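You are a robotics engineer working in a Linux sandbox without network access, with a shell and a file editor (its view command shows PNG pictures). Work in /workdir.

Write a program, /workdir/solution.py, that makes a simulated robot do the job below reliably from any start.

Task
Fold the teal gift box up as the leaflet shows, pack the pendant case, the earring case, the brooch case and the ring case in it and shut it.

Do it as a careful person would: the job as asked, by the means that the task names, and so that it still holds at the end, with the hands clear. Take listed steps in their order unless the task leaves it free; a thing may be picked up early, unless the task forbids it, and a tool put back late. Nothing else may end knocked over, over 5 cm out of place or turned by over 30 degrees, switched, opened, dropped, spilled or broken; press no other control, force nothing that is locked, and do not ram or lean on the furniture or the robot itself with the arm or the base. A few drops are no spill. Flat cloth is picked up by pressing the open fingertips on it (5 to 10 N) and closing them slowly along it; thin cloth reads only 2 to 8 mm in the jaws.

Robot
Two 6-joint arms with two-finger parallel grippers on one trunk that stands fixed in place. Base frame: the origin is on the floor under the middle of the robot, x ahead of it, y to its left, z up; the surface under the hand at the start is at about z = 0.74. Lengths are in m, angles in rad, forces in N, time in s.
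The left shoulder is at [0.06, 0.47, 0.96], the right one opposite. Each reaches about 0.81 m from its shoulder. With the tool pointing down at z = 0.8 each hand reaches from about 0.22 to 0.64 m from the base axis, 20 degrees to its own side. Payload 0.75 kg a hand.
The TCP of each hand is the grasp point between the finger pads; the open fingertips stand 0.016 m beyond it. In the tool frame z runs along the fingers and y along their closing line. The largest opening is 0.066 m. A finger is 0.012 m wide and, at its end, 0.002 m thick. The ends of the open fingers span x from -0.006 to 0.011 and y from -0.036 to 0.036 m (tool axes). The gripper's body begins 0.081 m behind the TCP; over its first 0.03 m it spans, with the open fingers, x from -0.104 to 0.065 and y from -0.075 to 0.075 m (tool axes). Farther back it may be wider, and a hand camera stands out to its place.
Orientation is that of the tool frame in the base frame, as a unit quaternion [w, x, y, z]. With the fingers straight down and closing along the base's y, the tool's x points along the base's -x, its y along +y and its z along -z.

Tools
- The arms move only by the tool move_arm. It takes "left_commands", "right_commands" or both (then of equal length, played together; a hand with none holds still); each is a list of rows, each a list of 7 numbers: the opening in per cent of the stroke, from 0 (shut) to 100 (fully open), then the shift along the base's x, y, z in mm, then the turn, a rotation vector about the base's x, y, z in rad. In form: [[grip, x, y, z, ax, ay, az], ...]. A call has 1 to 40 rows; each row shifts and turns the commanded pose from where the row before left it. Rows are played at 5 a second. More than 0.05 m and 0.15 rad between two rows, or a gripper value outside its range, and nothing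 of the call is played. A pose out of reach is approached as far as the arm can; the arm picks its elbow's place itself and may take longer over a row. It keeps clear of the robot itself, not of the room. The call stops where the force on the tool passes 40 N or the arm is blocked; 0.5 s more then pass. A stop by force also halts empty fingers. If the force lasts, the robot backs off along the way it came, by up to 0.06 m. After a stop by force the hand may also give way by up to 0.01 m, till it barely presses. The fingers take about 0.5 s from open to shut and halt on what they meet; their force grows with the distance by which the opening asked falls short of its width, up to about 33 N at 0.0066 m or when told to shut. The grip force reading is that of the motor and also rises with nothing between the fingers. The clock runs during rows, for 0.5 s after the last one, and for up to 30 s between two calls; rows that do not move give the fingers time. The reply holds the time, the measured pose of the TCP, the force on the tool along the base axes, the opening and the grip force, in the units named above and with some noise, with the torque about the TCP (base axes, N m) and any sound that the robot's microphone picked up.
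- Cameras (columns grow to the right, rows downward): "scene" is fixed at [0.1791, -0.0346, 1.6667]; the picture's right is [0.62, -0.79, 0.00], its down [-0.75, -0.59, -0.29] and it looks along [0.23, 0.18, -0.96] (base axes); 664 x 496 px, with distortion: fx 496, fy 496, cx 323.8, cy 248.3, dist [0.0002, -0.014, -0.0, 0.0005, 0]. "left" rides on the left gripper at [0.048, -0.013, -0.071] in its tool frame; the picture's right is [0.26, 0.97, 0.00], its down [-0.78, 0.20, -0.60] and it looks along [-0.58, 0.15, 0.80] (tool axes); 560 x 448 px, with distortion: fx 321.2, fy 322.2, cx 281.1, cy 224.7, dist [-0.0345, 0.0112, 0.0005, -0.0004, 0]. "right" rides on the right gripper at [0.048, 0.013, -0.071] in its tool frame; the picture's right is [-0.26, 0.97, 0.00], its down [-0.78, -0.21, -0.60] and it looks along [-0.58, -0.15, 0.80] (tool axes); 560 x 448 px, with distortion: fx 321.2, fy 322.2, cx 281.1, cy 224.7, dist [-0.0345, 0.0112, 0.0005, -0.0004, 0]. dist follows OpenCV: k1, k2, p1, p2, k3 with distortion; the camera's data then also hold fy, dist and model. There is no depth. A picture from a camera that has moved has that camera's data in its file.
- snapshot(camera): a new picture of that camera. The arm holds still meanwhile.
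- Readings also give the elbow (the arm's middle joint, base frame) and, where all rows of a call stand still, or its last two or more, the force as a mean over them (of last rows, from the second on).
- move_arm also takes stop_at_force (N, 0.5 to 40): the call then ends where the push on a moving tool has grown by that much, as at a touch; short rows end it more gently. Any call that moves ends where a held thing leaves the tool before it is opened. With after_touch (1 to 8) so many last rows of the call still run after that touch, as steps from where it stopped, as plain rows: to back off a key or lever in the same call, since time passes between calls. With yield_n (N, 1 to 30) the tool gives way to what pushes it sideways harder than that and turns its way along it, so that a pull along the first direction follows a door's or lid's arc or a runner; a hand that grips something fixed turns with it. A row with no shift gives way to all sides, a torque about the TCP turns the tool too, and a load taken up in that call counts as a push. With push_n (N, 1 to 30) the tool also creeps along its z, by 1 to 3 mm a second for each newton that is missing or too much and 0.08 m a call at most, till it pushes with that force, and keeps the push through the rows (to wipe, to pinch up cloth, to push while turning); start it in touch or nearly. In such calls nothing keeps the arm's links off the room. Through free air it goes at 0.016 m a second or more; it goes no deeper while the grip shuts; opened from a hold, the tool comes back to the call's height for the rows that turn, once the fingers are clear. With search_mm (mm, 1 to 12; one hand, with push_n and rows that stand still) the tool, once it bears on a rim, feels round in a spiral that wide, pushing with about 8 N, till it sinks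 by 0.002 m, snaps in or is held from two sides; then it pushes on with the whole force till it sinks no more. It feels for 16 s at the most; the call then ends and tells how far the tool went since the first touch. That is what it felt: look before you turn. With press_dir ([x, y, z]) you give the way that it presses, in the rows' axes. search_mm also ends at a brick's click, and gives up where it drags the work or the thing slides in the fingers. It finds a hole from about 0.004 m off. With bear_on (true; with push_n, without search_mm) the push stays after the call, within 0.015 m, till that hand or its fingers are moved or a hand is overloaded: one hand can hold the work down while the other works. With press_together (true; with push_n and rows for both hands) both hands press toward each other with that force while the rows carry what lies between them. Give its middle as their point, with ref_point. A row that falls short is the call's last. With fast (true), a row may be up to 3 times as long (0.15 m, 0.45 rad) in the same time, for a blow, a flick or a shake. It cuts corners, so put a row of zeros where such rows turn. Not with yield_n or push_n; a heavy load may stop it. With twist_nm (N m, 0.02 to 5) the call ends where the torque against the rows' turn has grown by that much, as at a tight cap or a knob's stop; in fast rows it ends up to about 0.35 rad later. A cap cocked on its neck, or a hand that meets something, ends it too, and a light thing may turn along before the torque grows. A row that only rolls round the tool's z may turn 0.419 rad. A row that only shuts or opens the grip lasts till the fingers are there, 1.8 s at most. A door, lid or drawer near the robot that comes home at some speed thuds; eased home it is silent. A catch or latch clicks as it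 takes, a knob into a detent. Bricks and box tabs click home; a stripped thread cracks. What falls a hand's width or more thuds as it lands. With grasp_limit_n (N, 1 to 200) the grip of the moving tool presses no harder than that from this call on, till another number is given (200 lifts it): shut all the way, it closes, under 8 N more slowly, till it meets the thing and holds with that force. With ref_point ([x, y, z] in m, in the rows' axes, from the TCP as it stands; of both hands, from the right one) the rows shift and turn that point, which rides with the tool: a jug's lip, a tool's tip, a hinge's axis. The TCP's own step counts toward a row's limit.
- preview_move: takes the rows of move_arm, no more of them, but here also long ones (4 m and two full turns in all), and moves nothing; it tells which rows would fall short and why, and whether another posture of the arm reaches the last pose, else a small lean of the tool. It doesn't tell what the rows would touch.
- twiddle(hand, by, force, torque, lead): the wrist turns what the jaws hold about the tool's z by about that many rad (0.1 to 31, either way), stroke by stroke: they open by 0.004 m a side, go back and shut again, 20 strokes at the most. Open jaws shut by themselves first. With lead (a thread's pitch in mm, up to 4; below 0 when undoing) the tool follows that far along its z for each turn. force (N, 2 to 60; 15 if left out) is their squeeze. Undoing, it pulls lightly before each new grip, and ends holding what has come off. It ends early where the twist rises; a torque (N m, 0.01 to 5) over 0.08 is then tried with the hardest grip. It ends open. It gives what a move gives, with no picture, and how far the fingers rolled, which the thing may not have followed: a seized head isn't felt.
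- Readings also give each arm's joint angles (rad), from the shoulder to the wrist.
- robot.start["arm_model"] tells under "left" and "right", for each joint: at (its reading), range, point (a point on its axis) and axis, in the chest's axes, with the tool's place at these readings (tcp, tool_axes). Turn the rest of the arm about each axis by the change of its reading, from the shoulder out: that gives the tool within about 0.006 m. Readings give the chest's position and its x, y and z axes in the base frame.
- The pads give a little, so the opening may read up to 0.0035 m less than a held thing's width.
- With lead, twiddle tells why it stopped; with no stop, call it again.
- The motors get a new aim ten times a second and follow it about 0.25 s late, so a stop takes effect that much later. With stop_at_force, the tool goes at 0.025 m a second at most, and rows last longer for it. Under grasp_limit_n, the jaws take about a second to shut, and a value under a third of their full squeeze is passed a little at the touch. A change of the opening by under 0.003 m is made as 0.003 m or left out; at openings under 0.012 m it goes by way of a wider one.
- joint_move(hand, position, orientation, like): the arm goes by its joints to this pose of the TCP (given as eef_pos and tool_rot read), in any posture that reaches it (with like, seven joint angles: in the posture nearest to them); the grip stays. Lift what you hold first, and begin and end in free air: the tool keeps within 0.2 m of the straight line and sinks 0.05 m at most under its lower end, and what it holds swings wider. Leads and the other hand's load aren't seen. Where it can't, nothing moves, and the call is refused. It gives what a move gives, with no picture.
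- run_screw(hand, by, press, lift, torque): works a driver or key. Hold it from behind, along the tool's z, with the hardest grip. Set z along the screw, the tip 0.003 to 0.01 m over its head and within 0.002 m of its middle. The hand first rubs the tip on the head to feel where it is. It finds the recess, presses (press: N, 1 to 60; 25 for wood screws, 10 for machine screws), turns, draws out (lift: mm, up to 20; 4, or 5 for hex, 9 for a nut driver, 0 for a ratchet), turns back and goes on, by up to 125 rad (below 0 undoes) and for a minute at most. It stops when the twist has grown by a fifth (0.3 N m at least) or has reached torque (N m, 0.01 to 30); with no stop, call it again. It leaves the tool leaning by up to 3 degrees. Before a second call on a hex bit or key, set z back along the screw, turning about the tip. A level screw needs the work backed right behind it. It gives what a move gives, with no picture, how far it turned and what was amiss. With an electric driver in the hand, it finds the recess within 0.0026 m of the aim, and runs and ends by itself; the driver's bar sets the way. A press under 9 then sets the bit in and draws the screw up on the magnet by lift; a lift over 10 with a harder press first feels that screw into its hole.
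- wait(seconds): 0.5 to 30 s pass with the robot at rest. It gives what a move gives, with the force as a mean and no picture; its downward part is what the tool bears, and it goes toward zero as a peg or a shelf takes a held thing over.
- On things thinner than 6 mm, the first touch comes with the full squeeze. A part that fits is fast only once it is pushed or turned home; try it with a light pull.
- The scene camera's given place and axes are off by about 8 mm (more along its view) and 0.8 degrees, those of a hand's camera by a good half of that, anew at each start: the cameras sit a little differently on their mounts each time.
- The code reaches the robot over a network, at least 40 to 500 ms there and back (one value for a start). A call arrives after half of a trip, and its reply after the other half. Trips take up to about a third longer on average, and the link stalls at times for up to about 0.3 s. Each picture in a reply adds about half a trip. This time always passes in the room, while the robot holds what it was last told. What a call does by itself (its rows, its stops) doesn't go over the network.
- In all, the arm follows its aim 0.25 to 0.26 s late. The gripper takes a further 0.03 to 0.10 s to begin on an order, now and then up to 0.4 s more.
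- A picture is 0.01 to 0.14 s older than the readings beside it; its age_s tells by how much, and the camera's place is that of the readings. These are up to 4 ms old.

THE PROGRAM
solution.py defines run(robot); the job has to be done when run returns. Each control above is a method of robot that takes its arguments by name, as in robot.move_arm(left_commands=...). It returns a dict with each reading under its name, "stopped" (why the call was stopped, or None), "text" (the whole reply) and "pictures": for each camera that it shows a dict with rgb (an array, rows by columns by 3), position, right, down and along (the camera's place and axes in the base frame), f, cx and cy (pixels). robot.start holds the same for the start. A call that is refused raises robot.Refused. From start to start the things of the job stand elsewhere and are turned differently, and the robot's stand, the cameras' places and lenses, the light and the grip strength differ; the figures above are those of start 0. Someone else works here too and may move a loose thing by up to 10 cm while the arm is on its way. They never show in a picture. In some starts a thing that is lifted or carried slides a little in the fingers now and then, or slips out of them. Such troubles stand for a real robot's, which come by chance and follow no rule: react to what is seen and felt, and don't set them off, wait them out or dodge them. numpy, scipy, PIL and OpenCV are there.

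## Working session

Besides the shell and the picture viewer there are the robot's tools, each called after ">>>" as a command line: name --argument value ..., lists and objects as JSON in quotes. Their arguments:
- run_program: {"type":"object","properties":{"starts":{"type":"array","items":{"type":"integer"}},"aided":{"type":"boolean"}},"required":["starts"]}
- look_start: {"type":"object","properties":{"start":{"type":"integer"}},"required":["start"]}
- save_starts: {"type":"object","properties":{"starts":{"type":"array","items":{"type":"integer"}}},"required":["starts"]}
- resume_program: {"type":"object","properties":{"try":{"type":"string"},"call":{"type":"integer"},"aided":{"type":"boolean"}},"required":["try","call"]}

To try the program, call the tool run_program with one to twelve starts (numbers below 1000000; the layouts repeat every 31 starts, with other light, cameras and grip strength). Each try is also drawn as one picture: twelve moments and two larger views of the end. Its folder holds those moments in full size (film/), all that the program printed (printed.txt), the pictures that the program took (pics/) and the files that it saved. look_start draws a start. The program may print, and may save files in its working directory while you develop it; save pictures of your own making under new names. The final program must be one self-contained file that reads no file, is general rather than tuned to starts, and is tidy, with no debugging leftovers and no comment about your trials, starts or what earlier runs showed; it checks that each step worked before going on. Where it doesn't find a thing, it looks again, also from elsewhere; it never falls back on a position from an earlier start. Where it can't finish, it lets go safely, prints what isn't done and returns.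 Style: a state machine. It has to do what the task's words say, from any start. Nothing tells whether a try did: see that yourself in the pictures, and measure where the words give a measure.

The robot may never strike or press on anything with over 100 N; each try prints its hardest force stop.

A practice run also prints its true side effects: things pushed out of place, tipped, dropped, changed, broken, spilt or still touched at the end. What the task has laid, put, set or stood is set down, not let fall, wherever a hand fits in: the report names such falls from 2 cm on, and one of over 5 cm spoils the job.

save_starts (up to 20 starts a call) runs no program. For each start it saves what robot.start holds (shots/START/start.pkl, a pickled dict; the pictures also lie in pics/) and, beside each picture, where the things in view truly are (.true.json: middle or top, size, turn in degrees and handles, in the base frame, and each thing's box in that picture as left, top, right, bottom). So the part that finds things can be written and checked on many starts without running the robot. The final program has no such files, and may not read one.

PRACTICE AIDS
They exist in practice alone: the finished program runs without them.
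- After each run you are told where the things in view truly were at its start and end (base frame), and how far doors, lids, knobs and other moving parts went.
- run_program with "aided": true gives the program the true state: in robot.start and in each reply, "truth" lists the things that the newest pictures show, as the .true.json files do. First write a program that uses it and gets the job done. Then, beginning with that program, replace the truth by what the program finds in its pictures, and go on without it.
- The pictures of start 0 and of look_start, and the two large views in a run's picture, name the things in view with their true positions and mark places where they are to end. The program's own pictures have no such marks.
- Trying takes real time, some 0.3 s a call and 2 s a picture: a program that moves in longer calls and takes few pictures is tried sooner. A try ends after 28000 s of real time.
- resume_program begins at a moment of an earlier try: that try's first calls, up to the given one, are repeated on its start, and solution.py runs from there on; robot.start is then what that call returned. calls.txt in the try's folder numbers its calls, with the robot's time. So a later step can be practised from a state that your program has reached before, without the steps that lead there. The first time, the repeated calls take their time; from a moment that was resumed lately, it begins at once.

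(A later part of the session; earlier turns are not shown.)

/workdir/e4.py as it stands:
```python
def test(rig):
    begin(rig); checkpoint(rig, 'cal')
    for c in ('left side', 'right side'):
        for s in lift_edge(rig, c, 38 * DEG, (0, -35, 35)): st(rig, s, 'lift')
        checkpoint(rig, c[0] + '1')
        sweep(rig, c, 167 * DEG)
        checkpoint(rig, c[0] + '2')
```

```bash
cd /workdir && ls && wc -l src/*.py dev.py ex.py e4.py && cat src/a_geom.py
```

```text
__pycache__
an_fric.py
calib_arm.py
calib_shape.py
dev.py
dev0.py
e1.py
e2.py
e3.py
e4.py
ex.py
kin.py
lay.py
lib.py
mk.sh
mont.py
pics
runs
shots
solution.py
src
start0
t.py
t1.py
t2.py
t3.py
t4.py
t5.py
tv.py
v
  281 src/a_geom.py
  335 src/b_vision.py
  188 src/c_motion.py
  177 src/d_plan.py
  142 src/e_acts.py
   64 dev.py
   40 ex.py
    7 e4.py
 1234 total
from collections import namedtuple
from itertools import combinations, permutations, product

import cv2
import numpy as np
from scipy.ndimage import map_coordinates
from scipy.spatial import ConvexHull
from scipy.spatial.transform import Rotation

MM = 0.001
DEG = np.pi / 180
TABLE_Z = 0.74
EX, EY, EZ = np.eye(3)
DOWN = np.diag([-1.0, 1.0, -1.0])          # fingers straight down, closing along y


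# ---------------------------------------------------------------- rigid frames

def unit(v):
    v = np.asarray(v, float)
    return v / np.linalg.norm(v, axis=-1, keepdims=True)


def turn(rotvec):
    return cv2.Rodrigues(np.asarray(rotvec, float))[0]


def rotvec_of(rot):
    return Rotation.from_matrix(rot).as_rotvec()


def frame(rot=None, pos=(0, 0, 0)):
    out = np.eye(4)
    if rot is not None:
        out[:3, :3] = rot
    out[:3, 3] = pos
    return out


def inverse(pose):
    return frame(pose[:3, :3].T, -pose[:3, :3].T @ pose[:3, 3])


def carry(pose, points):
    return np.asarray(points, float) @ pose[:3, :3].T + pose[:3, 3]


def swing(point, rotvec):
    """The motion that turns about an axis through a point."""
    rot = turn(rotvec)
    return frame(rot, point - rot @ point)


def shifted(pose, shift):
    return frame(pose[:3, :3], pose[:3, 3] + shift)


def between(a, b, share):
    rot = turn(share * rotvec_of(b[:3, :3] @ a[:3, :3].T)) @ a[:3, :3]
    return frame(rot, a[:3, 3] + share * (b[:3, 3] - a[:3, 3]))


def gap(a, b):
    """Distance and angle from one pose to another."""
    return np.linalg.norm(b[:3, 3] - a[:3, 3]), np.linalg.norm(rotvec_of(b[:3, :3] @ a[:3, :3].T))


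def wrap(angle):
    return (angle + np.pi) % (2 * np.pi) - np.pi


# ---------------------------------------------------------------- the arms

class Chain:
    """Kinematics of one arm, with the small errors that set it apart from its readings.

    The errors are: six joint offsets, a shift of the shoulder, two link lengths and two sags.
    """

    ERRORS = np.array([0.03] * 6 + [0.003] * 3 + [0.001] * 2 + [0.0005] * 2)
    UPPER = np.array([0.05955, 0.0, 0.3])
    FORE, HAND = 0.3, 0.1998
    LOW = np.array([-3.054, -1.815, 0.035, -3.054, -1.832, -3.054])
    HIGH = np.array([3.054, 1.221, 3.106, 3.054, 2.199, 3.054])

    def __init__(self, side):
        self.sign = -1 if side == "left" else 1
        self.shoulder = np.array([0.06, -0.47 * self.sign, 0.96])

    def links(self, q, errors=None):
        """The tool's pose, the joints' axes and a point on each of them."""
        shoulder, upper, fore, s = self.shoulder, self.UPPER, self.FORE, self.sign
        if errors is not None:
            q = q + errors[:6]
            q[1:3] += errors[11:13] * self.weight_torques(q)
            shoulder, upper, fore = shoulder + errors[6:9], upper + errors[9] * EZ, fore + errors[10]
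        waist = turn(s * q[0] * EZ)
        elbow = shoulder + waist @ turn(q[1] * EY) @ upper
        arm = waist @ turn((q[1] + q[2]) * EY)
        wrist = elbow + fore * arm[:, 2]
        rolled = arm @ turn(s * q[3] * EZ)
        tool = rolled @ turn(q[4] * EY) @ turn(s * q[5] * EZ)
        axes = np.array([s * EZ, waist[:, 1], waist[:, 1], s * arm[:, 2], rolled[:, 1], s * tool[:, 2]])
        points = np.array([shoulder, shoulder, elbow, wrist, wrist, wrist])
        return frame(tool, wrist + self.HAND * tool[:, 2]), axes, points

    def pose(self, q, errors=None):
        return self.links(q, errors)[0]

    def weight_torques(self, q):
        """Roughly what the arm's own weight puts on shoulder and elbow, in N m."""
        upper = 0.05955 * np.cos(q[1]) + 0.3 * np.sin(q[1])
        slope = q[1] + q[2]
        hand = np.sin(slope) * np.cos(q[4]) + np.cos(slope) * np.sin(q[4]) * np.cos(q[3])
        elbow = 3.6 * np.sin(slope) + 0.58 * hand
        return np.array([21.2 * upper + elbow, elbow])

    def joints(self, pose, errors=None):
        """The joint readings at which the tool has this pose, or None if it is out of reach."""
        q = self._solve(pose)
        aim = pose
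        for _ in range(3 if errors is not None else 0):
            if q is None:
                break
            aim = aim @ inverse(self.pose(q, errors)) @ pose
            q = self._solve(aim)
        return q

    def _solve(self, pose):
        wrist = pose[:3, 3] - self.HAND * pose[:3, 2] - self.shoulder
        upper, crank = np.linalg.norm(self.UPPER), np.arctan2(self.UPPER[0], self.UPPER[2])
        cos_bend = (wrist @ wrist - upper ** 2 - self.FORE ** 2) / (2 * upper * self.FORE)
        if abs(cos_bend) > 1:
            return None
        bend, heading = np.arccos(cos_bend), np.arctan2(wrist[1], wrist[0])
        lean = (np.arctan2(np.hypot(wrist[0], wrist[1]), wrist[2])
                - np.arctan2(self.FORE * np.sin(bend), upper + self.FORE * cos_bend))
        rest = (turn(heading * EZ) @ turn((lean + bend) * EY)).T @ pose[:3, :3]
        s = self.sign
        return np.array([s * heading, lean - crank, bend + crank, s * np.arctan2(rest[1, 2], rest[0, 2]),
                         np.arccos(np.clip(rest[2, 2], -1, 1)), s * np.arctan2(rest[2, 1], -rest[2, 0])])

    def room(self, q):
        """How far a posture is from the joint limits, a stretched elbow and a straight wrist."""
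        if q is None:
            return -1.0
        return min((q - self.LOW).min(), (self.HIGH - q).min(), q[2] - 0.4, q[4] - 0.15)


STROKE = 0.066
TIP = np.array([4.0, 0.0, 16.0]) * MM      # the middle of the shut fingertips in the tool frame


def finger_hull(side, opening):
    """Corners of one finger in the tool frame; side is +1 or -1 along the closing line."""
    rings = [(16, -1, 9, 0, 2), (-36, -22, 21, 5, 23), (-58, -29, 32, 7, 26), (-75, -22, 24, 7, 26)]
    return np.array([(x * MM, side * (opening / 2 + y * MM), z * MM)
                     for z, x0, x1, y0, y1 in rings for x in (x0, x1) for y in (y0, y1)])


def block(x0, x1, y0, y1, z0, z1):
    return np.array([(x, y, z) for x in (x0, x1) for y in (y0, y1) for z in (z0, z1)]) * MM


PALM = [block(-35, 32, -76, 76, -110, -74), block(-32, 32, -30, 30, -200, -110),
        block(-106, -30, -24, 24, -135, -80), block(30, 66, -26, 26, -100, -62)]


# ---------------------------------------------------------------- the box
# Box frame: origin under the middle of the floor, x to the right side, y to the lid, z up.

CARD = 3.0 * MM


class Panel:
    """A flat piece of the blank: its hinge and its convex parts, as they lie before folding.

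    A part is a list of corners in mm, anticlockwise. A third entry marks an edge that is not a cut.
    """

    def __init__(self, parent, pivot, axis, *parts, holes=()):
        self.parent = parent
        self.pivot = np.array([pivot[0] * MM, pivot[1] * MM, CARD / 2])
        self.axis = np.array([axis[0], axis[1], 0.0])
        self.parts, self.holes = parts, holes


def mirrored(part):
    marks = [corner[2:] for corner in part]
    return [(-part[i][0], part[i][1], *marks[i - 1]) for i in reversed(range(len(part)))]


def blank_panels():
    slot = [(29, -64.3), (66, -64.3), (66, -59.6), (29, -59.6)]
    tab = [(32, -155.8), (63, -155.8), (64.5, -152.9, 1), (30.5, -152.9)]
    panels = {
        "floor": Panel(None, (0, 0), (0, 0), [(-86.4, -66.6, 1), (86.4, -66.6, 1), (86.4, 66.6, 1), (-86.4, 66.6, 1)],
                       holes=(slot, mirrored(slot))),
        "front": Panel("floor", (0, -66.6), (-1, 0),
                       [(-86.8, -106.7, 1), (86.8, -106.7), (86.8, -66.6, 1), (-86.8, -66.6)]),
        "top": Panel("front", (0, -106.7), (-1, 0),
                     [(-85, -113.5, 1), (85, -113.5), (85, -106.7, 1), (-85, -106.7)]),
        "inner": Panel("top", (0, -113.5), (-1, 0),
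                       [(-80.6, -152.9), (80.6, -152.9), (83.7, -113.5, 1), (-83.7, -113.5)], tab, mirrored(tab)),
        "back": Panel("floor", (0, 66.6), (1, 0), [(-86.6, 66.6, 1), (86.6, 66.6), (86.6, 106.8, 1), (-86.6, 106.8)]),
        "lid": Panel("back", (0, 106.8), (1, 0),
                     [(-81.8, 106.8, 1), (81.8, 106.8, 1), (81.8, 230.1, 1), (-81.8, 230.1, 1)]),
        "flap": Panel("lid", (0, 230.1), (1, 0), [(-77.3, 230.1, 1), (77.3, 230.1), (65.9, 261.6), (-65.9, 261.6)]),
    }
    side = [(86.4, -66), (126.5, -66), (126.5, 63.2), (86.4, 63.2, 1)]
    front_ear = [(89.5, -116.6), (114.4, -116.6), (124.5, -96.6), (124.5, -63.2, 1), (89.5, -63.2)]
    back_ear = [(89.5, 63.2, 1), (124.5, 63.2), (124.5, 89.8), (114.6, 109.5), (89.5, 109.5)]
    wing = [(81.8, 111), (88, 112.3), (95, 116.5), (102, 124.5), (108.3, 135), (114, 147), (114, 210.6),
            (81.8, 223.2, 1)]
    for name, s, copy in (("right", 1, list), ("left", -1, mirrored)):
        panels[name + " side"] = Panel("floor", (s * 86.4, 0), (0, -s), copy(side))
        panels[name + " front ear"] = Panel(name + " side", (0, -63.2), (-1, 0), copy(front_ear))
        panels[name + " back ear"] = Panel(name + " side", (0, 63.2), (1, 0), copy(back_ear))
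        panels[name + " wing"] = Panel("lid", (s * 81.8, 0), (0, -s), copy(wing))
    return panels


PANELS = blank_panels()
CREASES = [name for name in PANELS if name != "floor"]


def panel_frames(floor, angles):
    """For each panel, the motion from the flat blank to where it is now."""
    frames = {"floor": floor}
    for name in CREASES:
        panel = PANELS[name]
        frames[name] = frames[panel.parent] @ swing(panel.pivot, panel.axis * angles.get(name, 0.0))
    return frames


def hinged_on(name):
    """The creases between the floor and this panel."""
    return [] if name == "floor" else hinged_on(PANELS[name].parent) + [name]


class Solid:
    """A convex slab of the blank as half-spaces, with points along its edges."""

    def __init__(self, panel, part, hole=False):
        self.panel = panel
        self.corners = np.array([corner[:2] for corner in part]) * MM
        ahead = np.roll(self.corners, -1, axis=0) - self.corners
        out = unit(np.c_[ahead[:, 1], -ahead[:, 0], np.zeros(len(part))])
        self.normals = np.r_[[EZ, -EZ], out]
        self.offsets = np.r_[CARD + hole * 1e-4, 0.0, (out[:, :2] * self.corners).sum(axis=1)]
        self.teal = np.array([not hole] * 2 + [len(corner) > 2 for corner in part])
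        self.vertices = np.array([(*corner, z) for z in (0, CARD) for corner in self.corners])
        points, tangents = [], []
        for start, step in zip(self.corners, ahead):
            length = np.linalg.norm(step)
            count = int((length - 3 * MM) / (4 * MM))
            for share in 0.5 + (np.arange(count) - (count - 1) / 2) * 4 * MM / length:
                for z in (CARD,) if hole else (0.0, CARD):
                    points.append((*(start + share * step), z))
                    tangents.append((*(step / length), 0.0))
        self.points, self.tangents = np.reshape(points, (-1, 3)), np.reshape(tangents, (-1, 3))


SOLIDS = ([Solid(name, part) for name, panel in PANELS.items() for part in panel.parts]
          + [Solid("floor", part, hole=True) for part in PANELS["floor"].holes])
OUTLINE_ENDS = np.cumsum([len(solid.corners) for solid in SOLIDS])[:-1]


def cast(frames, origin, rays):
    """For each ray: the depth of the first hit on the blank, and whether that spot is teal."""
    depth, teal = np.full(len(rays), np.inf), np.zeros(len(rays), bool)
    for solid in SOLIDS:
        pose = frames[solid.panel]
        normals = solid.normals @ pose[:3, :3].T
        slope = rays @ normals.T
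        reach = (solid.offsets + normals @ (pose[:3, 3] - origin)) / np.where(abs(slope) < 1e-9, 1e-9, slope)
        entry = np.where(slope <= -1e-9, reach, -np.inf)
        first = entry.max(axis=1)
        hit = (first < np.where(slope > -1e-9, reach, np.inf).min(axis=1)) & (first > 0) & (first < depth)
        depth[hit], teal[hit] = first[hit], solid.teal[entry[hit].argmax(axis=1)]
    return depth, teal
```

```bash
cd /workdir && cat src/b_vision.py
```

```text
# ---------------------------------------------------------------- pictures

class Picture:
    """A picture with the lens distortion taken out, and the arm's joints when it was taken."""

    def __init__(self, camera, data, joints, openings):
        self.camera, self.joints, self.openings = camera, joints, openings
        self.focal = np.array([data["f"], data.get("fy", data["f"])])
        self.centre = np.array([data["cx"], data["cy"]])
        axes = Rotation.from_matrix(np.array([data["right"], data["down"], data["along"]], float).T)
        self.given = frame(axes.as_matrix(), data["position"])
        lens = np.array([[self.focal[0], 0, self.centre[0]], [0, self.focal[1], self.centre[1]], [0, 0, 1]])
        self.height, self.width = data["rgb"].shape[:2]
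        maps = cv2.initUndistortRectifyMap(lens, np.array(data.get("dist", np.zeros(5)), float), None, lens,
                                           (self.width, self.height), cv2.CV_32FC1)
        rgb = cv2.remap(np.asarray(data["rgb"], np.float32), *maps, cv2.INTER_LINEAR, borderMode=cv2.BORDER_REPLICATE)
        self.rgb = cv2.GaussianBlur(rgb, (0, 0), 0.7)
        red, green, blue = np.moveaxis(self.rgb, 2, 0)
        self.teal = green - 1.1 * red - np.maximum(0, blue - 1.15 * green)
        self.is_teal = (green > 1.45 * red + 4) & (green > 0.78 * blue) & (blue > 0.6 * green)

    def pixels(self, pose, points):
        """Where points fall in the picture from this camera pose, and their depths."""
        local = carry(inverse(pose), points)
        return local[:, :2] / np.maximum(local[:, 2:], 1e-3) * self.focal + self.centre, local[:, 2]

    def rays(self, pose, pixels):
        """Directions through pixels, scaled to a depth of one."""
        return np.c_[(pixels - self.centre) / self.focal, np.ones(len(pixels))] @ pose[:3, :3].T

    def inside(self, pixels, margin=3):
        return ((pixels > margin) & (pixels < (self.width - 1 - margin, self.height - 1 - margin))).all(axis=1)

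    def at(self, image, pixels):
        index = np.clip(np.round(pixels), 0, (self.width - 1, self.height - 1)).astype(int)
        return image[index[..., 1], index[..., 0]]

    def slopes(self, pose, points, across):
        """How far each point's pixel moves along `across` per metre that the point moves."""
        local = carry(inverse(pose), points)
        weighed = across * self.focal / local[:, 2:]
        return np.c_[weighed, -(weighed * local[:, :2]).sum(axis=1) / local[:, 2]] @ pose[:3, :3].T

    def falling_edges(self, image, pixels, across, reach, least):
        """Where the image falls most steeply along `across`, near each pixel, and if it does at all."""
        steps = np.arange(-np.ceil(reach.max()) - 1.5, np.ceil(reach.max()) + 1.6, 0.5)
        spots = pixels[:, None] + steps[None, :, None] * across[:, None]
        profile = map_coordinates(image, [spots[..., 1], spots[..., 0]], order=1, mode="nearest")
        fall, steps = profile[:, :-4] - profile[:, 4:], steps[2:-2]
        peak = (fall[:, 1:-1] >= fall[:, :-2]) & (fall[:, 1:-1] > fall[:, 2:])
        off = abs(steps[1:-1]) / reach[:, None]
        merit = np.where(peak & (off <= 1), np.sqrt(np.maximum(fall[:, 1:-1], 0)) * (1 - 0.6 * off), 0)
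        best, row = merit.argmax(axis=1) + 1, np.arange(len(pixels))
        before, top, after = fall[row, best - 1], fall[row, best], fall[row, best + 1]
        offset = steps[best] + 0.25 * np.clip((before - after) / np.minimum(before - 2 * top + after, -1e-3), -1, 1)
        return offset, (merit.max(axis=1) > 0) & (top > least)


# ---------------------------------------------------------------- what is believed of the world

class Belief:
    """A joint estimate of the arms' and cameras' errors and of the box's place and creases."""

    MOUNT = np.array([0.003, 0.003, 0.007] + [0.006] * 3)
    SCENE = np.array([0.01] * 3 + [0.015] * 3)
    COARSE = 6                                 # pixels to one cell of a silhouette
    JITTER = np.array([0.0002] * 3 + [0.001] * 3)
    # Lines on a fingertip's outline: a point, a direction, a length and the way into the finger.
    TIP_LINES = [((1.0, -0.05, 16.0), (1, 0.006, 0), 6, (0, 0.7, -0.7)),
                 ((-1.48, 0.0, 14.0), (-0.346, 0.092, -1), 14, (0.7, 0.7, 0)),
                 ((9.26, 2.24, 14.0), (0.21, 0.41, -1), 14, (-0.7, -0.7, 0))]

    def __init__(self):
        self.chains = {side: Chain(side) for side in ("left", "right")}
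        blocks = [("left", Chain.ERRORS), ("right", Chain.ERRORS), ("left camera", self.MOUNT),
                  ("right camera", self.MOUNT), ("scene camera", self.SCENE), ("jitter", self.JITTER),
                  ("place", [0.02, 0.02, 0.1]), ("lift", [1e-4, 3e-4, 3e-4]), ("creases", [1e-3] * len(CREASES))]
        ends = np.cumsum([len(spread) for _, spread in blocks])
        self.part = {name: np.arange(end - len(spread), end) for (name, spread), end in zip(blocks, ends)}
        self.part.update({name: self.part["creases"][i:i + 1] for i, name in enumerate(CREASES)})
        self.mean = np.zeros(ends[-1])
        self.cov = np.diag(np.concatenate([spread for _, spread in blocks]) ** 2)

    def __getitem__(self, name):
        return self.mean[self.part[name]]

    def angle(self, name):
        return float(self[name][0])

    def spread(self, name):
        return np.sqrt(np.diag(self.cov)[self.part[name]])

    def guess(self, name, value, spread):
        """Forget what was known of one part."""
        index = self.part[name]
        self.cov[index, :] = self.cov[:, index] = 0
        self.mean[index], self.cov[index, index] = value, np.square(spread)

    def loosen(self, name, spread):
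        self.cov[self.part[name], self.part[name]] += np.square(spread)

    def box(self):
        (x, y, yaw), (z, pitch, roll) = self["place"], self["lift"]
        return frame(turn([pitch, roll, 0]) @ turn(yaw * EZ), (x, y, TABLE_Z + z))

    def angles(self):
        return dict(zip(CREASES, self["creases"]))

    def frames(self):
        return panel_frames(self.box(), self.angles())

    def tool(self, side, q):
        return self.chains[side].pose(q, self[side])

    def camera(self, picture):
        pose, side = picture.given, picture.camera
        error, jitter = self[side + " camera"], self["jitter"]
        if side != "scene":
            q = picture.joints[side]
            pose = self.tool(side, q) @ inverse(self.chains[side].pose(q)) @ pose
        return pose @ frame(turn(error[3:] + jitter[3:]), error[:3] + jitter[:3])

    def _twists(self, pose_of, names):
        """How a pose moves with each of these parts: rows of (shift at the origin, turn)."""
        twists, base = np.zeros((len(self.mean), 6)), inverse(pose_of())
        for i in np.concatenate([self.part[name] for name in names]):
            self.mean[i] += 1e-6
            step = (pose_of() @ base - np.eye(4)) / 1e-6
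            self.mean[i] -= 1e-6
            twists[i] = (*step[:3, 3], step[2, 1], step[0, 2], step[1, 0])
        return twists

    def hidden_by_robot(self, picture, pose, margin):
        """The pixels that the hands and arms may cover."""
        mask = np.zeros((picture.height, picture.width), np.uint8)
        for side, q in picture.joints.items():
            tool, _, points = self.chains[side].links(q, self[side])
            hulls = [carry(tool, finger_hull(s, picture.openings[side])) for s in (1, -1)]
            if side != picture.camera:
                cube = block(-35, 35, -35, 35, -35, 35)
                hulls += [carry(tool, part) for part in PALM]
                hulls += [np.r_[points[i] + cube, points[i + 1] + cube] for i in (1, 2)]
            for hull in hulls:
                dense = (hull[:, None, None] + np.linspace(0, 1, 5)[:, None] * (hull - hull[:, None])[:, :, None])
                pixels, depth = picture.pixels(pose, dense.reshape(-1, 3))
                if (depth > 0.012).sum() > 2:
                    outline = cv2.convexHull(np.clip(pixels[depth > 0.012], -9000, 9000).astype(np.int32))
                    cv2.fillConvexPoly(mask, outline, 1)
        return cv2.dilate(mask, np.ones((2 * margin + 1,) * 2, np.uint8)) > 0

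    def box_edges(self, picture, hidden):
        """The borders of teal that should show in a picture, and how they move with the estimate."""
        pose, frames = self.camera(picture), self.frames()
        points = np.concatenate([carry(frames[s.panel], s.points) for s in SOLIDS])
        tangents = np.concatenate([s.tangents @ frames[s.panel][:3, :3].T for s in SOLIDS])
        owners = np.concatenate([[s.panel] * len(s.points) for s in SOLIDS])
        pixels, depth = picture.pixels(pose, points)
        keep = np.flatnonzero((depth > 0.02) & picture.inside(pixels) & ~picture.at(hidden, pixels))
        points, owners, pixels, depth = points[keep], owners[keep], pixels[keep], depth[keep]
        along = picture.pixels(pose, points + MM * tangents[keep])[0] - pixels + 1e-9
        across = unit(along[:, ::-1] * (1, -1))
        (near, behind), (far, ahead) = (cast(frames, pose[:3, 3], picture.rays(pose, pixels + s * across))
                                        for s in (-0.3, 0.3))
        nearest = np.minimum(near, far)
        keep = (behind != ahead) & (abs(nearest - depth) < 2.5 * MM)
        across[ahead] *= -1
        points, owners, pixels, across = points[keep], owners[keep], pixels[keep], across[keep]
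        slopes = picture.slopes(pose, points, across)
        screws = np.c_[slopes, np.cross(points, slopes)]
        moving = ["jitter", picture.camera + " camera"] + [picture.camera] * (picture.camera != "scene")
        twists = self._twists(self.box, ["place", "lift"]) - self._twists(lambda: self.camera(picture), moving)
        jacobian = screws @ twists.T
        for name in CREASES:
            hinge = frames[name]
            axis, pivot = hinge[:3, :3] @ PANELS[name].axis, carry(hinge, PANELS[name].pivot)
            borne = np.isin(owners, [other for other in CREASES if name in hinged_on(other)])
            jacobian[:, self.part[name][0]] = borne * (screws @ np.r_[np.cross(pivot, axis), axis])
        return pixels, across, jacobian, owners

    def tip_edges(self, picture):
        """The outline of the camera's own fingertips, in the form that box_edges gives."""
        side, pose = picture.camera, self.camera(picture)
        tool = self.tool(side, picture.joints[side])
        rows = []
        for s in (1, -1):
            flip, root = np.array([1, s, 1]), s * picture.openings[side] / 2 * EY
            for start, way, length, inward in self.TIP_LINES:
                for step in np.linspace(0, length, 8):
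                    point = root + (start + step * unit(way)) * flip * MM
                    rows.append([point, point + unit(way) * flip * MM, point + np.array(inward) * flip * MM])
        points = carry(tool, rows)
        pixels, ahead, within = (picture.pixels(pose, points[:, i])[0] for i in range(3))
        across = unit((ahead - pixels)[:, ::-1] * (1, -1))
        across *= np.sign(((within - pixels) * across).sum(axis=1))[:, None]
        slopes = picture.slopes(pose, points[:, 0], across)
        twists = self._twists(lambda: self.camera(picture), [side + " camera"])
        return pixels, across, -np.c_[slopes, np.cross(points[:, 0], slopes)] @ twists.T, np.full(len(pixels), "tips")

    def _fit(self, picture, image, edges, least, noise, rounds):
        """Pull the estimate onto the picture's edges. Returns owner and miss, in px, of each edge point."""
        prior, known = self.mean.copy(), np.linalg.inv(self.cov)
        doubt, information = self.cov, known
        for i in range(rounds):
            pixels, across, jacobian, owners = edges()
            if len(pixels) < 8:
                self.mean = prior
                return owners, np.full(len(owners), np.inf)
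            sway = np.sqrt(np.einsum("ij,jk,ik->i", jacobian, self.cov, jacobian)) * 0.6 ** i
            sway = np.maximum(sway, np.sqrt(np.einsum("ij,jk,ik->i", jacobian, doubt, jacobian)))
            reach = np.clip(2.5 * sway + 2, 2.5, 35)
            offset, found = picture.falling_edges(image, pixels, across, reach, least)
            step = np.zeros(len(prior))
            for softness in (0.6, 0.4, 0.25, 0.2):
                miss = (offset - jacobian @ step) / np.maximum(softness * reach, 0.6)
                weight = found / (1 + miss ** 2) ** 1.5 / (noise * np.maximum(1, reach / 6)) ** 2
                information = known + jacobian.T @ (jacobian * weight[:, None])
                step = np.linalg.solve(information, jacobian.T @ (weight * offset) + known @ (prior - self.mean))
            self.mean = self.mean + step
            doubt = np.linalg.inv(information)
        self.cov = (doubt + doubt.T) / 2
        return owners, np.where(found, abs(offset - jacobian @ step), np.inf)

    def fit_tips(self, picture):
        """Learn from the fingertips how the hand's camera sits. Returns the share of them found."""
        self.guess("jitter", 0, self.JITTER)
        light = picture.rgb.max(axis=2)
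        finger = np.percentile(light[picture.height // 2:], 20)
        light = 40 * np.log(np.minimum(light, 2.5 * finger + 25) + 10)
        _, miss = self._fit(picture, light, lambda: self.tip_edges(picture), 4, 1.0, 8)
        return np.mean(miss < 1.2)

    def fit_box(self, picture, rounds=8):
        """Learn from the box's edges. Returns for each panel how many edge points fit and were due."""
        self.guess("jitter", 0, self.JITTER)
        hidden = self.hidden_by_robot(picture, self.camera(picture), 7)
        level = np.median(picture.teal[picture.is_teal]) if picture.is_teal.any() else 30
        owners, miss = self._fit(picture, picture.teal, lambda: self.box_edges(picture, hidden), 0.12 * level, 0.9,
                                 rounds)
        return {name: (int((miss[owners == name] < 1.3).sum()), int((owners == name).sum())) for name in PANELS}

    def outline_score(self, looks, place, angles):
        """How well the blank's silhouette covers the teal of some pictures and nothing else."""
        frames = panel_frames(frame(turn(place[2] * EZ), (*place[:2], TABLE_Z)), angles)
        corners = np.concatenate([carry(frames[s.panel], s.vertices[len(s.corners):]) for s in SOLIDS])
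        score = 0.0
        for picture, pose, evidence in looks:
            pixels = np.clip(picture.pixels(pose, corners)[0], -4000, 4000) * (16 / self.COARSE) - 7
            mask = np.zeros(evidence.shape, np.uint8)
            for polygon in np.split(pixels.astype(np.int32), OUTLINE_ENDS):
                cv2.fillConvexPoly(mask, polygon, 1, shift=4)
            score += cv2.mean(evidence, mask)[0] * cv2.countNonZero(mask)
        return score

    def search(self, pictures, reach, creases=()):
        """Find a box that is too far from the estimate for its edges to be told apart."""
        looks = []
        for picture in pictures:
            pose = self.camera(picture)
            evidence = np.where(picture.is_teal, 1.0, -1.0) * ~self.hidden_by_robot(picture, pose, 4)
            looks.append((picture, pose, cv2.resize(evidence, None, fx=1 / self.COARSE, fy=1 / self.COARSE,
                                                    interpolation=cv2.INTER_AREA)))

        def score(state):
            return self.outline_score(looks, state[:3], {**self.angles(), **dict(zip(creases, state[3:]))})

        now = np.r_[self["place"], [self.angle(name) for name in creases]]
        steps = np.r_[0.025, 0.025, 15 * DEG, [20 * DEG] * len(creases)]
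        counts = np.round(np.array([reach[0], reach[0], reach[1]]) / steps[:3]).astype(int)
        grid = [now + steps * np.r_[cell, np.zeros(len(creases))] for cell in product(*(range(-n, n + 1) for n in counts))]
        ends = []
        for state in sorted(grid, key=score)[-3:]:
            best = score(state)
            for size in (1, 0.5, 0.25, 0.12):
                for _ in range(8):
                    value, trial = max(((score(state + move), tuple(state + move))
                                        for move in np.r_[np.diag(steps), -np.diag(steps)] * size))
                    if value <= best:
                        break
                    best, state = value, np.array(trial)
            ends.append((best, tuple(state)))
        state = max(ends)[1]
        self.guess("place", state[:3], [0.006, 0.006, 0.04])
        for name, angle in zip(creases, state[3:]):
            self.guess(name, angle, 6 * DEG)

    def try_fit(self, picture, least=0.7):
        """Fit the box's edges, but learn nothing from a picture that does not agree. Returns the counts or None."""
        mean, cov = self.mean.copy(), self.cov.copy()
        counts = self.fit_box(picture)
        good, due = np.sum(list(counts.values()), axis=0)
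        if good >= max(25, least * due):
            return counts
        self.mean, self.cov = mean, cov
        return None

    def touched(self, side, q, point, height):
        """Learn that a point of the tool frame was at this height."""
        twists = self._twists(lambda: self.tool(side, q), [side])
        spot = carry(self.tool(side, q), point)
        row = twists @ np.r_[EZ, np.cross(spot, EZ)]
        gain = self.cov @ row / (row @ self.cov @ row + (0.4 * MM) ** 2)
        self.mean = self.mean + gain * (height - spot[2])
        self.cov = self.cov - np.outer(gain, row @ self.cov)


def find_blank(belief, pictures):
    """The flat blank's place (x, y, yaw) from the teal in some pictures, and how well it fits (0 to 1)."""
    cell = 5 * MM
    xs, ys = np.meshgrid(np.arange(-0.1, 0.95, cell), np.arange(-0.5, 0.8, cell))
    ground = np.c_[xs.ravel(), ys.ravel(), np.full(xs.size, TABLE_Z + CARD)]
    votes, looks = np.zeros(xs.size), np.zeros(xs.size)
    for picture in pictures:
        pose = belief.camera(picture)
        pixels, depth = picture.pixels(pose, ground)
        teal = picture.at(picture.is_teal, pixels)
        dark = picture.at(picture.rgb.max(axis=2), pixels) < 0.45 * np.percentile(picture.rgb.max(axis=2), 75)
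        seen = (depth > 0.05) & picture.inside(pixels) & (teal | ~dark)
        seen &= ~picture.at(belief.hidden_by_robot(picture, pose, 4), pixels)
        votes += seen * np.where(teal, 1.0, -1.0)
        looks += seen
    evidence = (votes / np.maximum(looks, 1)).reshape(xs.shape).astype(np.float32)
    half, best = 58, (-np.inf, None)
    for yaw in np.arange(0, 360, 3) * DEG:
        shape = np.zeros((2 * half + 1,) * 2, np.uint8)
        for solid in SOLIDS:
            corners = solid.corners @ turn(yaw * EZ)[:2, :2].T / cell + half
            cv2.fillConvexPoly(shape, np.round(corners * 16).astype(np.int32), 1, shift=4)
        template = 2.0 * shape - cv2.dilate(shape, np.ones((5, 5), np.uint8))
        match = cv2.matchTemplate(evidence, template.astype(np.float32), cv2.TM_CCORR) / abs(template).sum()
        row, column = np.unravel_index(match.argmax(), match.shape)
        if match[row, column] > best[0]:
            best = match[row, column], np.array([xs[0, column + half], ys[row + half, 0], wrap(yaw)])
    return best[1], best[0]
```

```bash
cd /workdir && cat src/c_motion.py
```

```text
# ---------------------------------------------------------------- moving and looking

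class Trouble(Exception):
    """Something went wrong that the current step cannot put right."""


def tool_pose(point, along, across, at=TIP):
    """The pose that puts the tool's point `at` here, fingers along one direction and closing along another."""
    z = unit(along)
    y = unit(np.asarray(across, float) - z * (z @ across))
    rot = np.c_[np.cross(y, z), y, z]
    return frame(rot, np.asarray(point, float) - rot @ at)


def lean_and_spin(pose):
    """An orientation as a spin about the vertical from DOWN, and then a lean (a rotation vector)."""
    axis = np.cross(-EZ, pose[:3, 2])
    lean = axis / max(np.linalg.norm(axis), 1e-9) * np.arccos(np.clip(-pose[2, 2], -1, 1))
    spun = turn(-lean) @ pose[:3, :3] @ DOWN
    return lean, np.arctan2(spun[1, 0], spun[0, 0])


class Hand:
    """One arm: its readings, and the lead its command needs to overcome the joints' sag and friction."""

    PLAY = np.array([2.5, 10.0, 7.0, 3.0, 5.0, 4.0]) * 1e-3

    def __init__(self, side, chain):
        self.side, self.chain = side, chain
        self.q = self.goal = self.command = self.force = None
        self.width = self.opening = STROKE
        self.heading = np.zeros(6)
        self.trims = np.zeros((2, 6))

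    def read(self, reply):
        w, x, y, z = reply[self.side + "_tool_rot"]
        q = self.chain.joints(frame(Rotation.from_quat([x, y, z, w]).as_matrix(), reply[self.side + "_eef_pos"]))
        rounded = np.delete(reply[self.side + "_joint angles"], 2)
        self.q = q if q is not None and abs(q - rounded).max() < 0.01 else rounded
        self.width, self.force = reply[self.side + "_gripper_width"], np.array(reply[self.side + "_ft_force"])

    def lead(self):
        load = self.chain.weight_torques(self.goal)[0] * 1e-3
        sag = np.array([0, -3e-3 - 2.8 * load, -5.5e-3, 0, 0, 0])
        trim = self.trims[0] + (self.heading + 1) / 2 * (self.trims[1] - self.trims[0])
        return sag + self.heading * (self.PLAY + (0, 1.3 * load, 0, 0, 0, 0)) + trim

    def row(self, goal, opening):
        """The row of move_arm that takes the joints to this goal."""
        self.heading = np.clip(self.heading + (goal - self.goal) / 0.002, -1, 1)
        self.goal, self.opening, before = goal, opening, self.command
        self.command = self.chain.pose(goal + self.lead())
        return [float(v) for v in (np.clip(100 * opening / STROKE, 0, 100), *(self.command - before)[:3, 3] / MM,
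                                   *rotvec_of(self.command[:3, :3] @ before[:3, :3].T))]

    def learn(self):
        """After a free move: put the miss of each joint down to its friction, and head for the goal."""
        miss = self.goal - self.q
        for way, trim in zip((-1, 1), self.trims):
            trim += np.where(self.heading * way > 0.9, np.clip(miss, -0.012, 0.012), 0)
        self.trims = np.clip(self.trims, -0.025, 0.025)
        self.heading = np.where(abs(miss) > 0.0008, np.sign(miss), self.heading)


class Rig:
    """Both arms and the cameras. Poses here are true ones, as far as the belief knows the arms' errors."""

    ROW_SHIFT, ROW_TURN = 0.025, 0.095

    def __init__(self, robot):
        self.robot, self.belief = robot, Belief()
        self.hands = {side: Hand(side, chain) for side, chain in self.belief.chains.items()}
        self.read(robot.start)

    def read(self, reply):
        for hand in self.hands.values():
            hand.read(reply)

    def pose(self, side):
        return self.belief.tool(side, self.hands[side].q)

    def aim(self, side):
        return self.belief.tool(side, self.hands[side].goal)

    def solve(self, side, pose):
        return self.hands[side].chain.joints(pose, self.belief[side])

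    def room(self, side, *poses):
        return min(self.hands[side].chain.room(self.solve(side, pose)) for pose in poses)

    def anchor(self, side):
        """Make the arm's command known, by sending it to where it is."""
        hand = self.hands[side]
        hand.goal, hand.heading = hand.q, np.zeros(6)
        hand.command = hand.chain.pose(hand.goal + hand.lead())
        x, y, z, w = Rotation.from_matrix(hand.command[:3, :3]).as_quat().tolist()
        self.read(self.robot.joint_move(hand=side, position=hand.command[:3, 3].tolist(), orientation=[w, x, y, z],
                                        like=np.insert(hand.q, 2, 0).tolist()))

    def play(self, tracks, **options):
        """Play lists of (joints, opening), one entry a row. Returns why it was stopped, if it was."""
        length = max(len(track) for track in tracks.values())
        for first in range(0, length, 40):
            rows = {side + "_commands": [self.hands[side].row(*track[min(i, len(track) - 1)])
                                         for i in range(first, min(first + 40, length))]
                    for side, track in tracks.items()}
            reply = self.robot.move_arm(**rows, **options)
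            self.read(reply)
            if reply["stopped"] or "out of reach" in reply["text"]:
                for side in tracks:
                    self.anchor(side)
                return reply["stopped"] or "out of reach"
        return None

    def track(self, side, waypoints, speed=0.12, start=None):
        """Rows along straight lines through poses or (pose, opening) pairs."""
        pose, opening = start or (self.aim(side), self.hands[side].opening)
        step, rows = min(0.2 * speed, self.ROW_SHIFT), []
        for waypoint in waypoints:
            target, asked = waypoint if isinstance(waypoint, tuple) else (waypoint, opening)
            distance, angle = gap(pose, target)
            count = int(np.ceil(max(distance / step, angle / min(8 * step, self.ROW_TURN), asked != opening) - 1e-3))
            for share in np.arange(1, count + 1) / max(count, 1):
                q = self.solve(side, between(pose, target, share))
                if self.hands[side].chain.room(q) < -0.1:
                    raise Trouble(f"the {side} hand cannot reach {target[:3, 3].round(3)}")
                rows.append((q, opening + share * (asked - opening)))
            pose, opening = target, asked
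        return rows

    def move(self, side, *waypoints, speed=0.12, **options):
        return self.play({side: self.track(side, waypoints, speed)}, **options)

    def glide(self, side, start, end):
        """Joints along a straight line between two poses, the hand spinning the way that its wrist allows."""
        (lean_a, spin_a), (lean_b, spin_b) = lean_and_spin(start), lean_and_spin(end)
        for spin in sorted(wrap(spin_b - spin_a) + np.array([0, -2, 2]) * np.pi, key=abs):
            angle = np.hypot(spin, np.linalg.norm(lean_b - lean_a))
            count = int(max(gap(start, end)[0] / self.ROW_SHIFT, angle / self.ROW_TURN)) + 1
            path = [self.solve(side, frame(turn(lean_a + share * (lean_b - lean_a)) @ turn((spin_a + share * spin) * EZ)
                                           @ DOWN, start[:3, 3] + share * (end - start)[:3, 3]))
                    for share in np.linspace(0, 1, count + 1)]
            if min(map(self.hands[side].chain.room, path)) > -0.1 and abs(np.diff(path, axis=0)).max() < 0.6:
                return path[1:]
        return None

    def route(self, side, pose, opening=None, height=0.10, approach=(0, 0, 0)):
        """Rows that rise, cross over at a safe height and come down to a pose."""
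        hand, over = self.hands[side], shifted(pose, -np.asarray(approach))
        opening = hand.opening if opening is None else opening
        start, end = (shifted(p, EZ * max(0, TABLE_Z + height - p[2, 3])) for p in (self.aim(side), over))
        path = self.glide(side, start, end)
        if path is None:
            middle = hand.chain.pose(np.array([hand.goal[0], 0.2, 1.5, 0, np.pi - 1.7, 0]))
            legs = self.glide(side, start, middle), self.glide(side, middle, end)
            if None in legs:
                raise Trouble(f"the {side} hand finds no way to {pose[:3, 3].round(3)}")
            path = legs[0] + legs[1]
        return (self.track(side, [start]) + [(q, opening) for q in path]
                + self.track(side, [over, pose], start=(end, opening)))

    def travel(self, side, pose, opening=None, **way):
        stopped = self.play({side: self.route(side, pose, opening, **way)})
        if stopped:
            raise Trouble(f"the {side} arm was stopped on its way: {stopped}")

    def settle(self, side, tolerance=0.7 * MM, tries=3):
        """In free air: correct what friction has left between the tool and its aim."""
        hand = self.hands[side]
        for _ in range(tries):
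            if gap(self.pose(side), self.aim(side))[0] < tolerance:
                break
            hand.learn()
            self.play({side: [(hand.goal, hand.opening)]})

    def grip(self, side, opening, **options):
        """Move the fingers alone. Returns the width they come to."""
        self.hands[side].opening = opening
        row = [float(np.clip(100 * opening / STROKE, 0, 100)), 0, 0, 0, 0, 0, 0]
        self.read(self.robot.move_arm(**{side + "_commands": [row]}, **options))
        return self.hands[side].width

    def picture(self, camera, reply=None):
        reply = reply or self.robot.snapshot(camera=camera)
        return Picture(camera, reply["pictures"][camera], {side: hand.q for side, hand in self.hands.items()},
                       {side: hand.width for side, hand in self.hands.items()})
```

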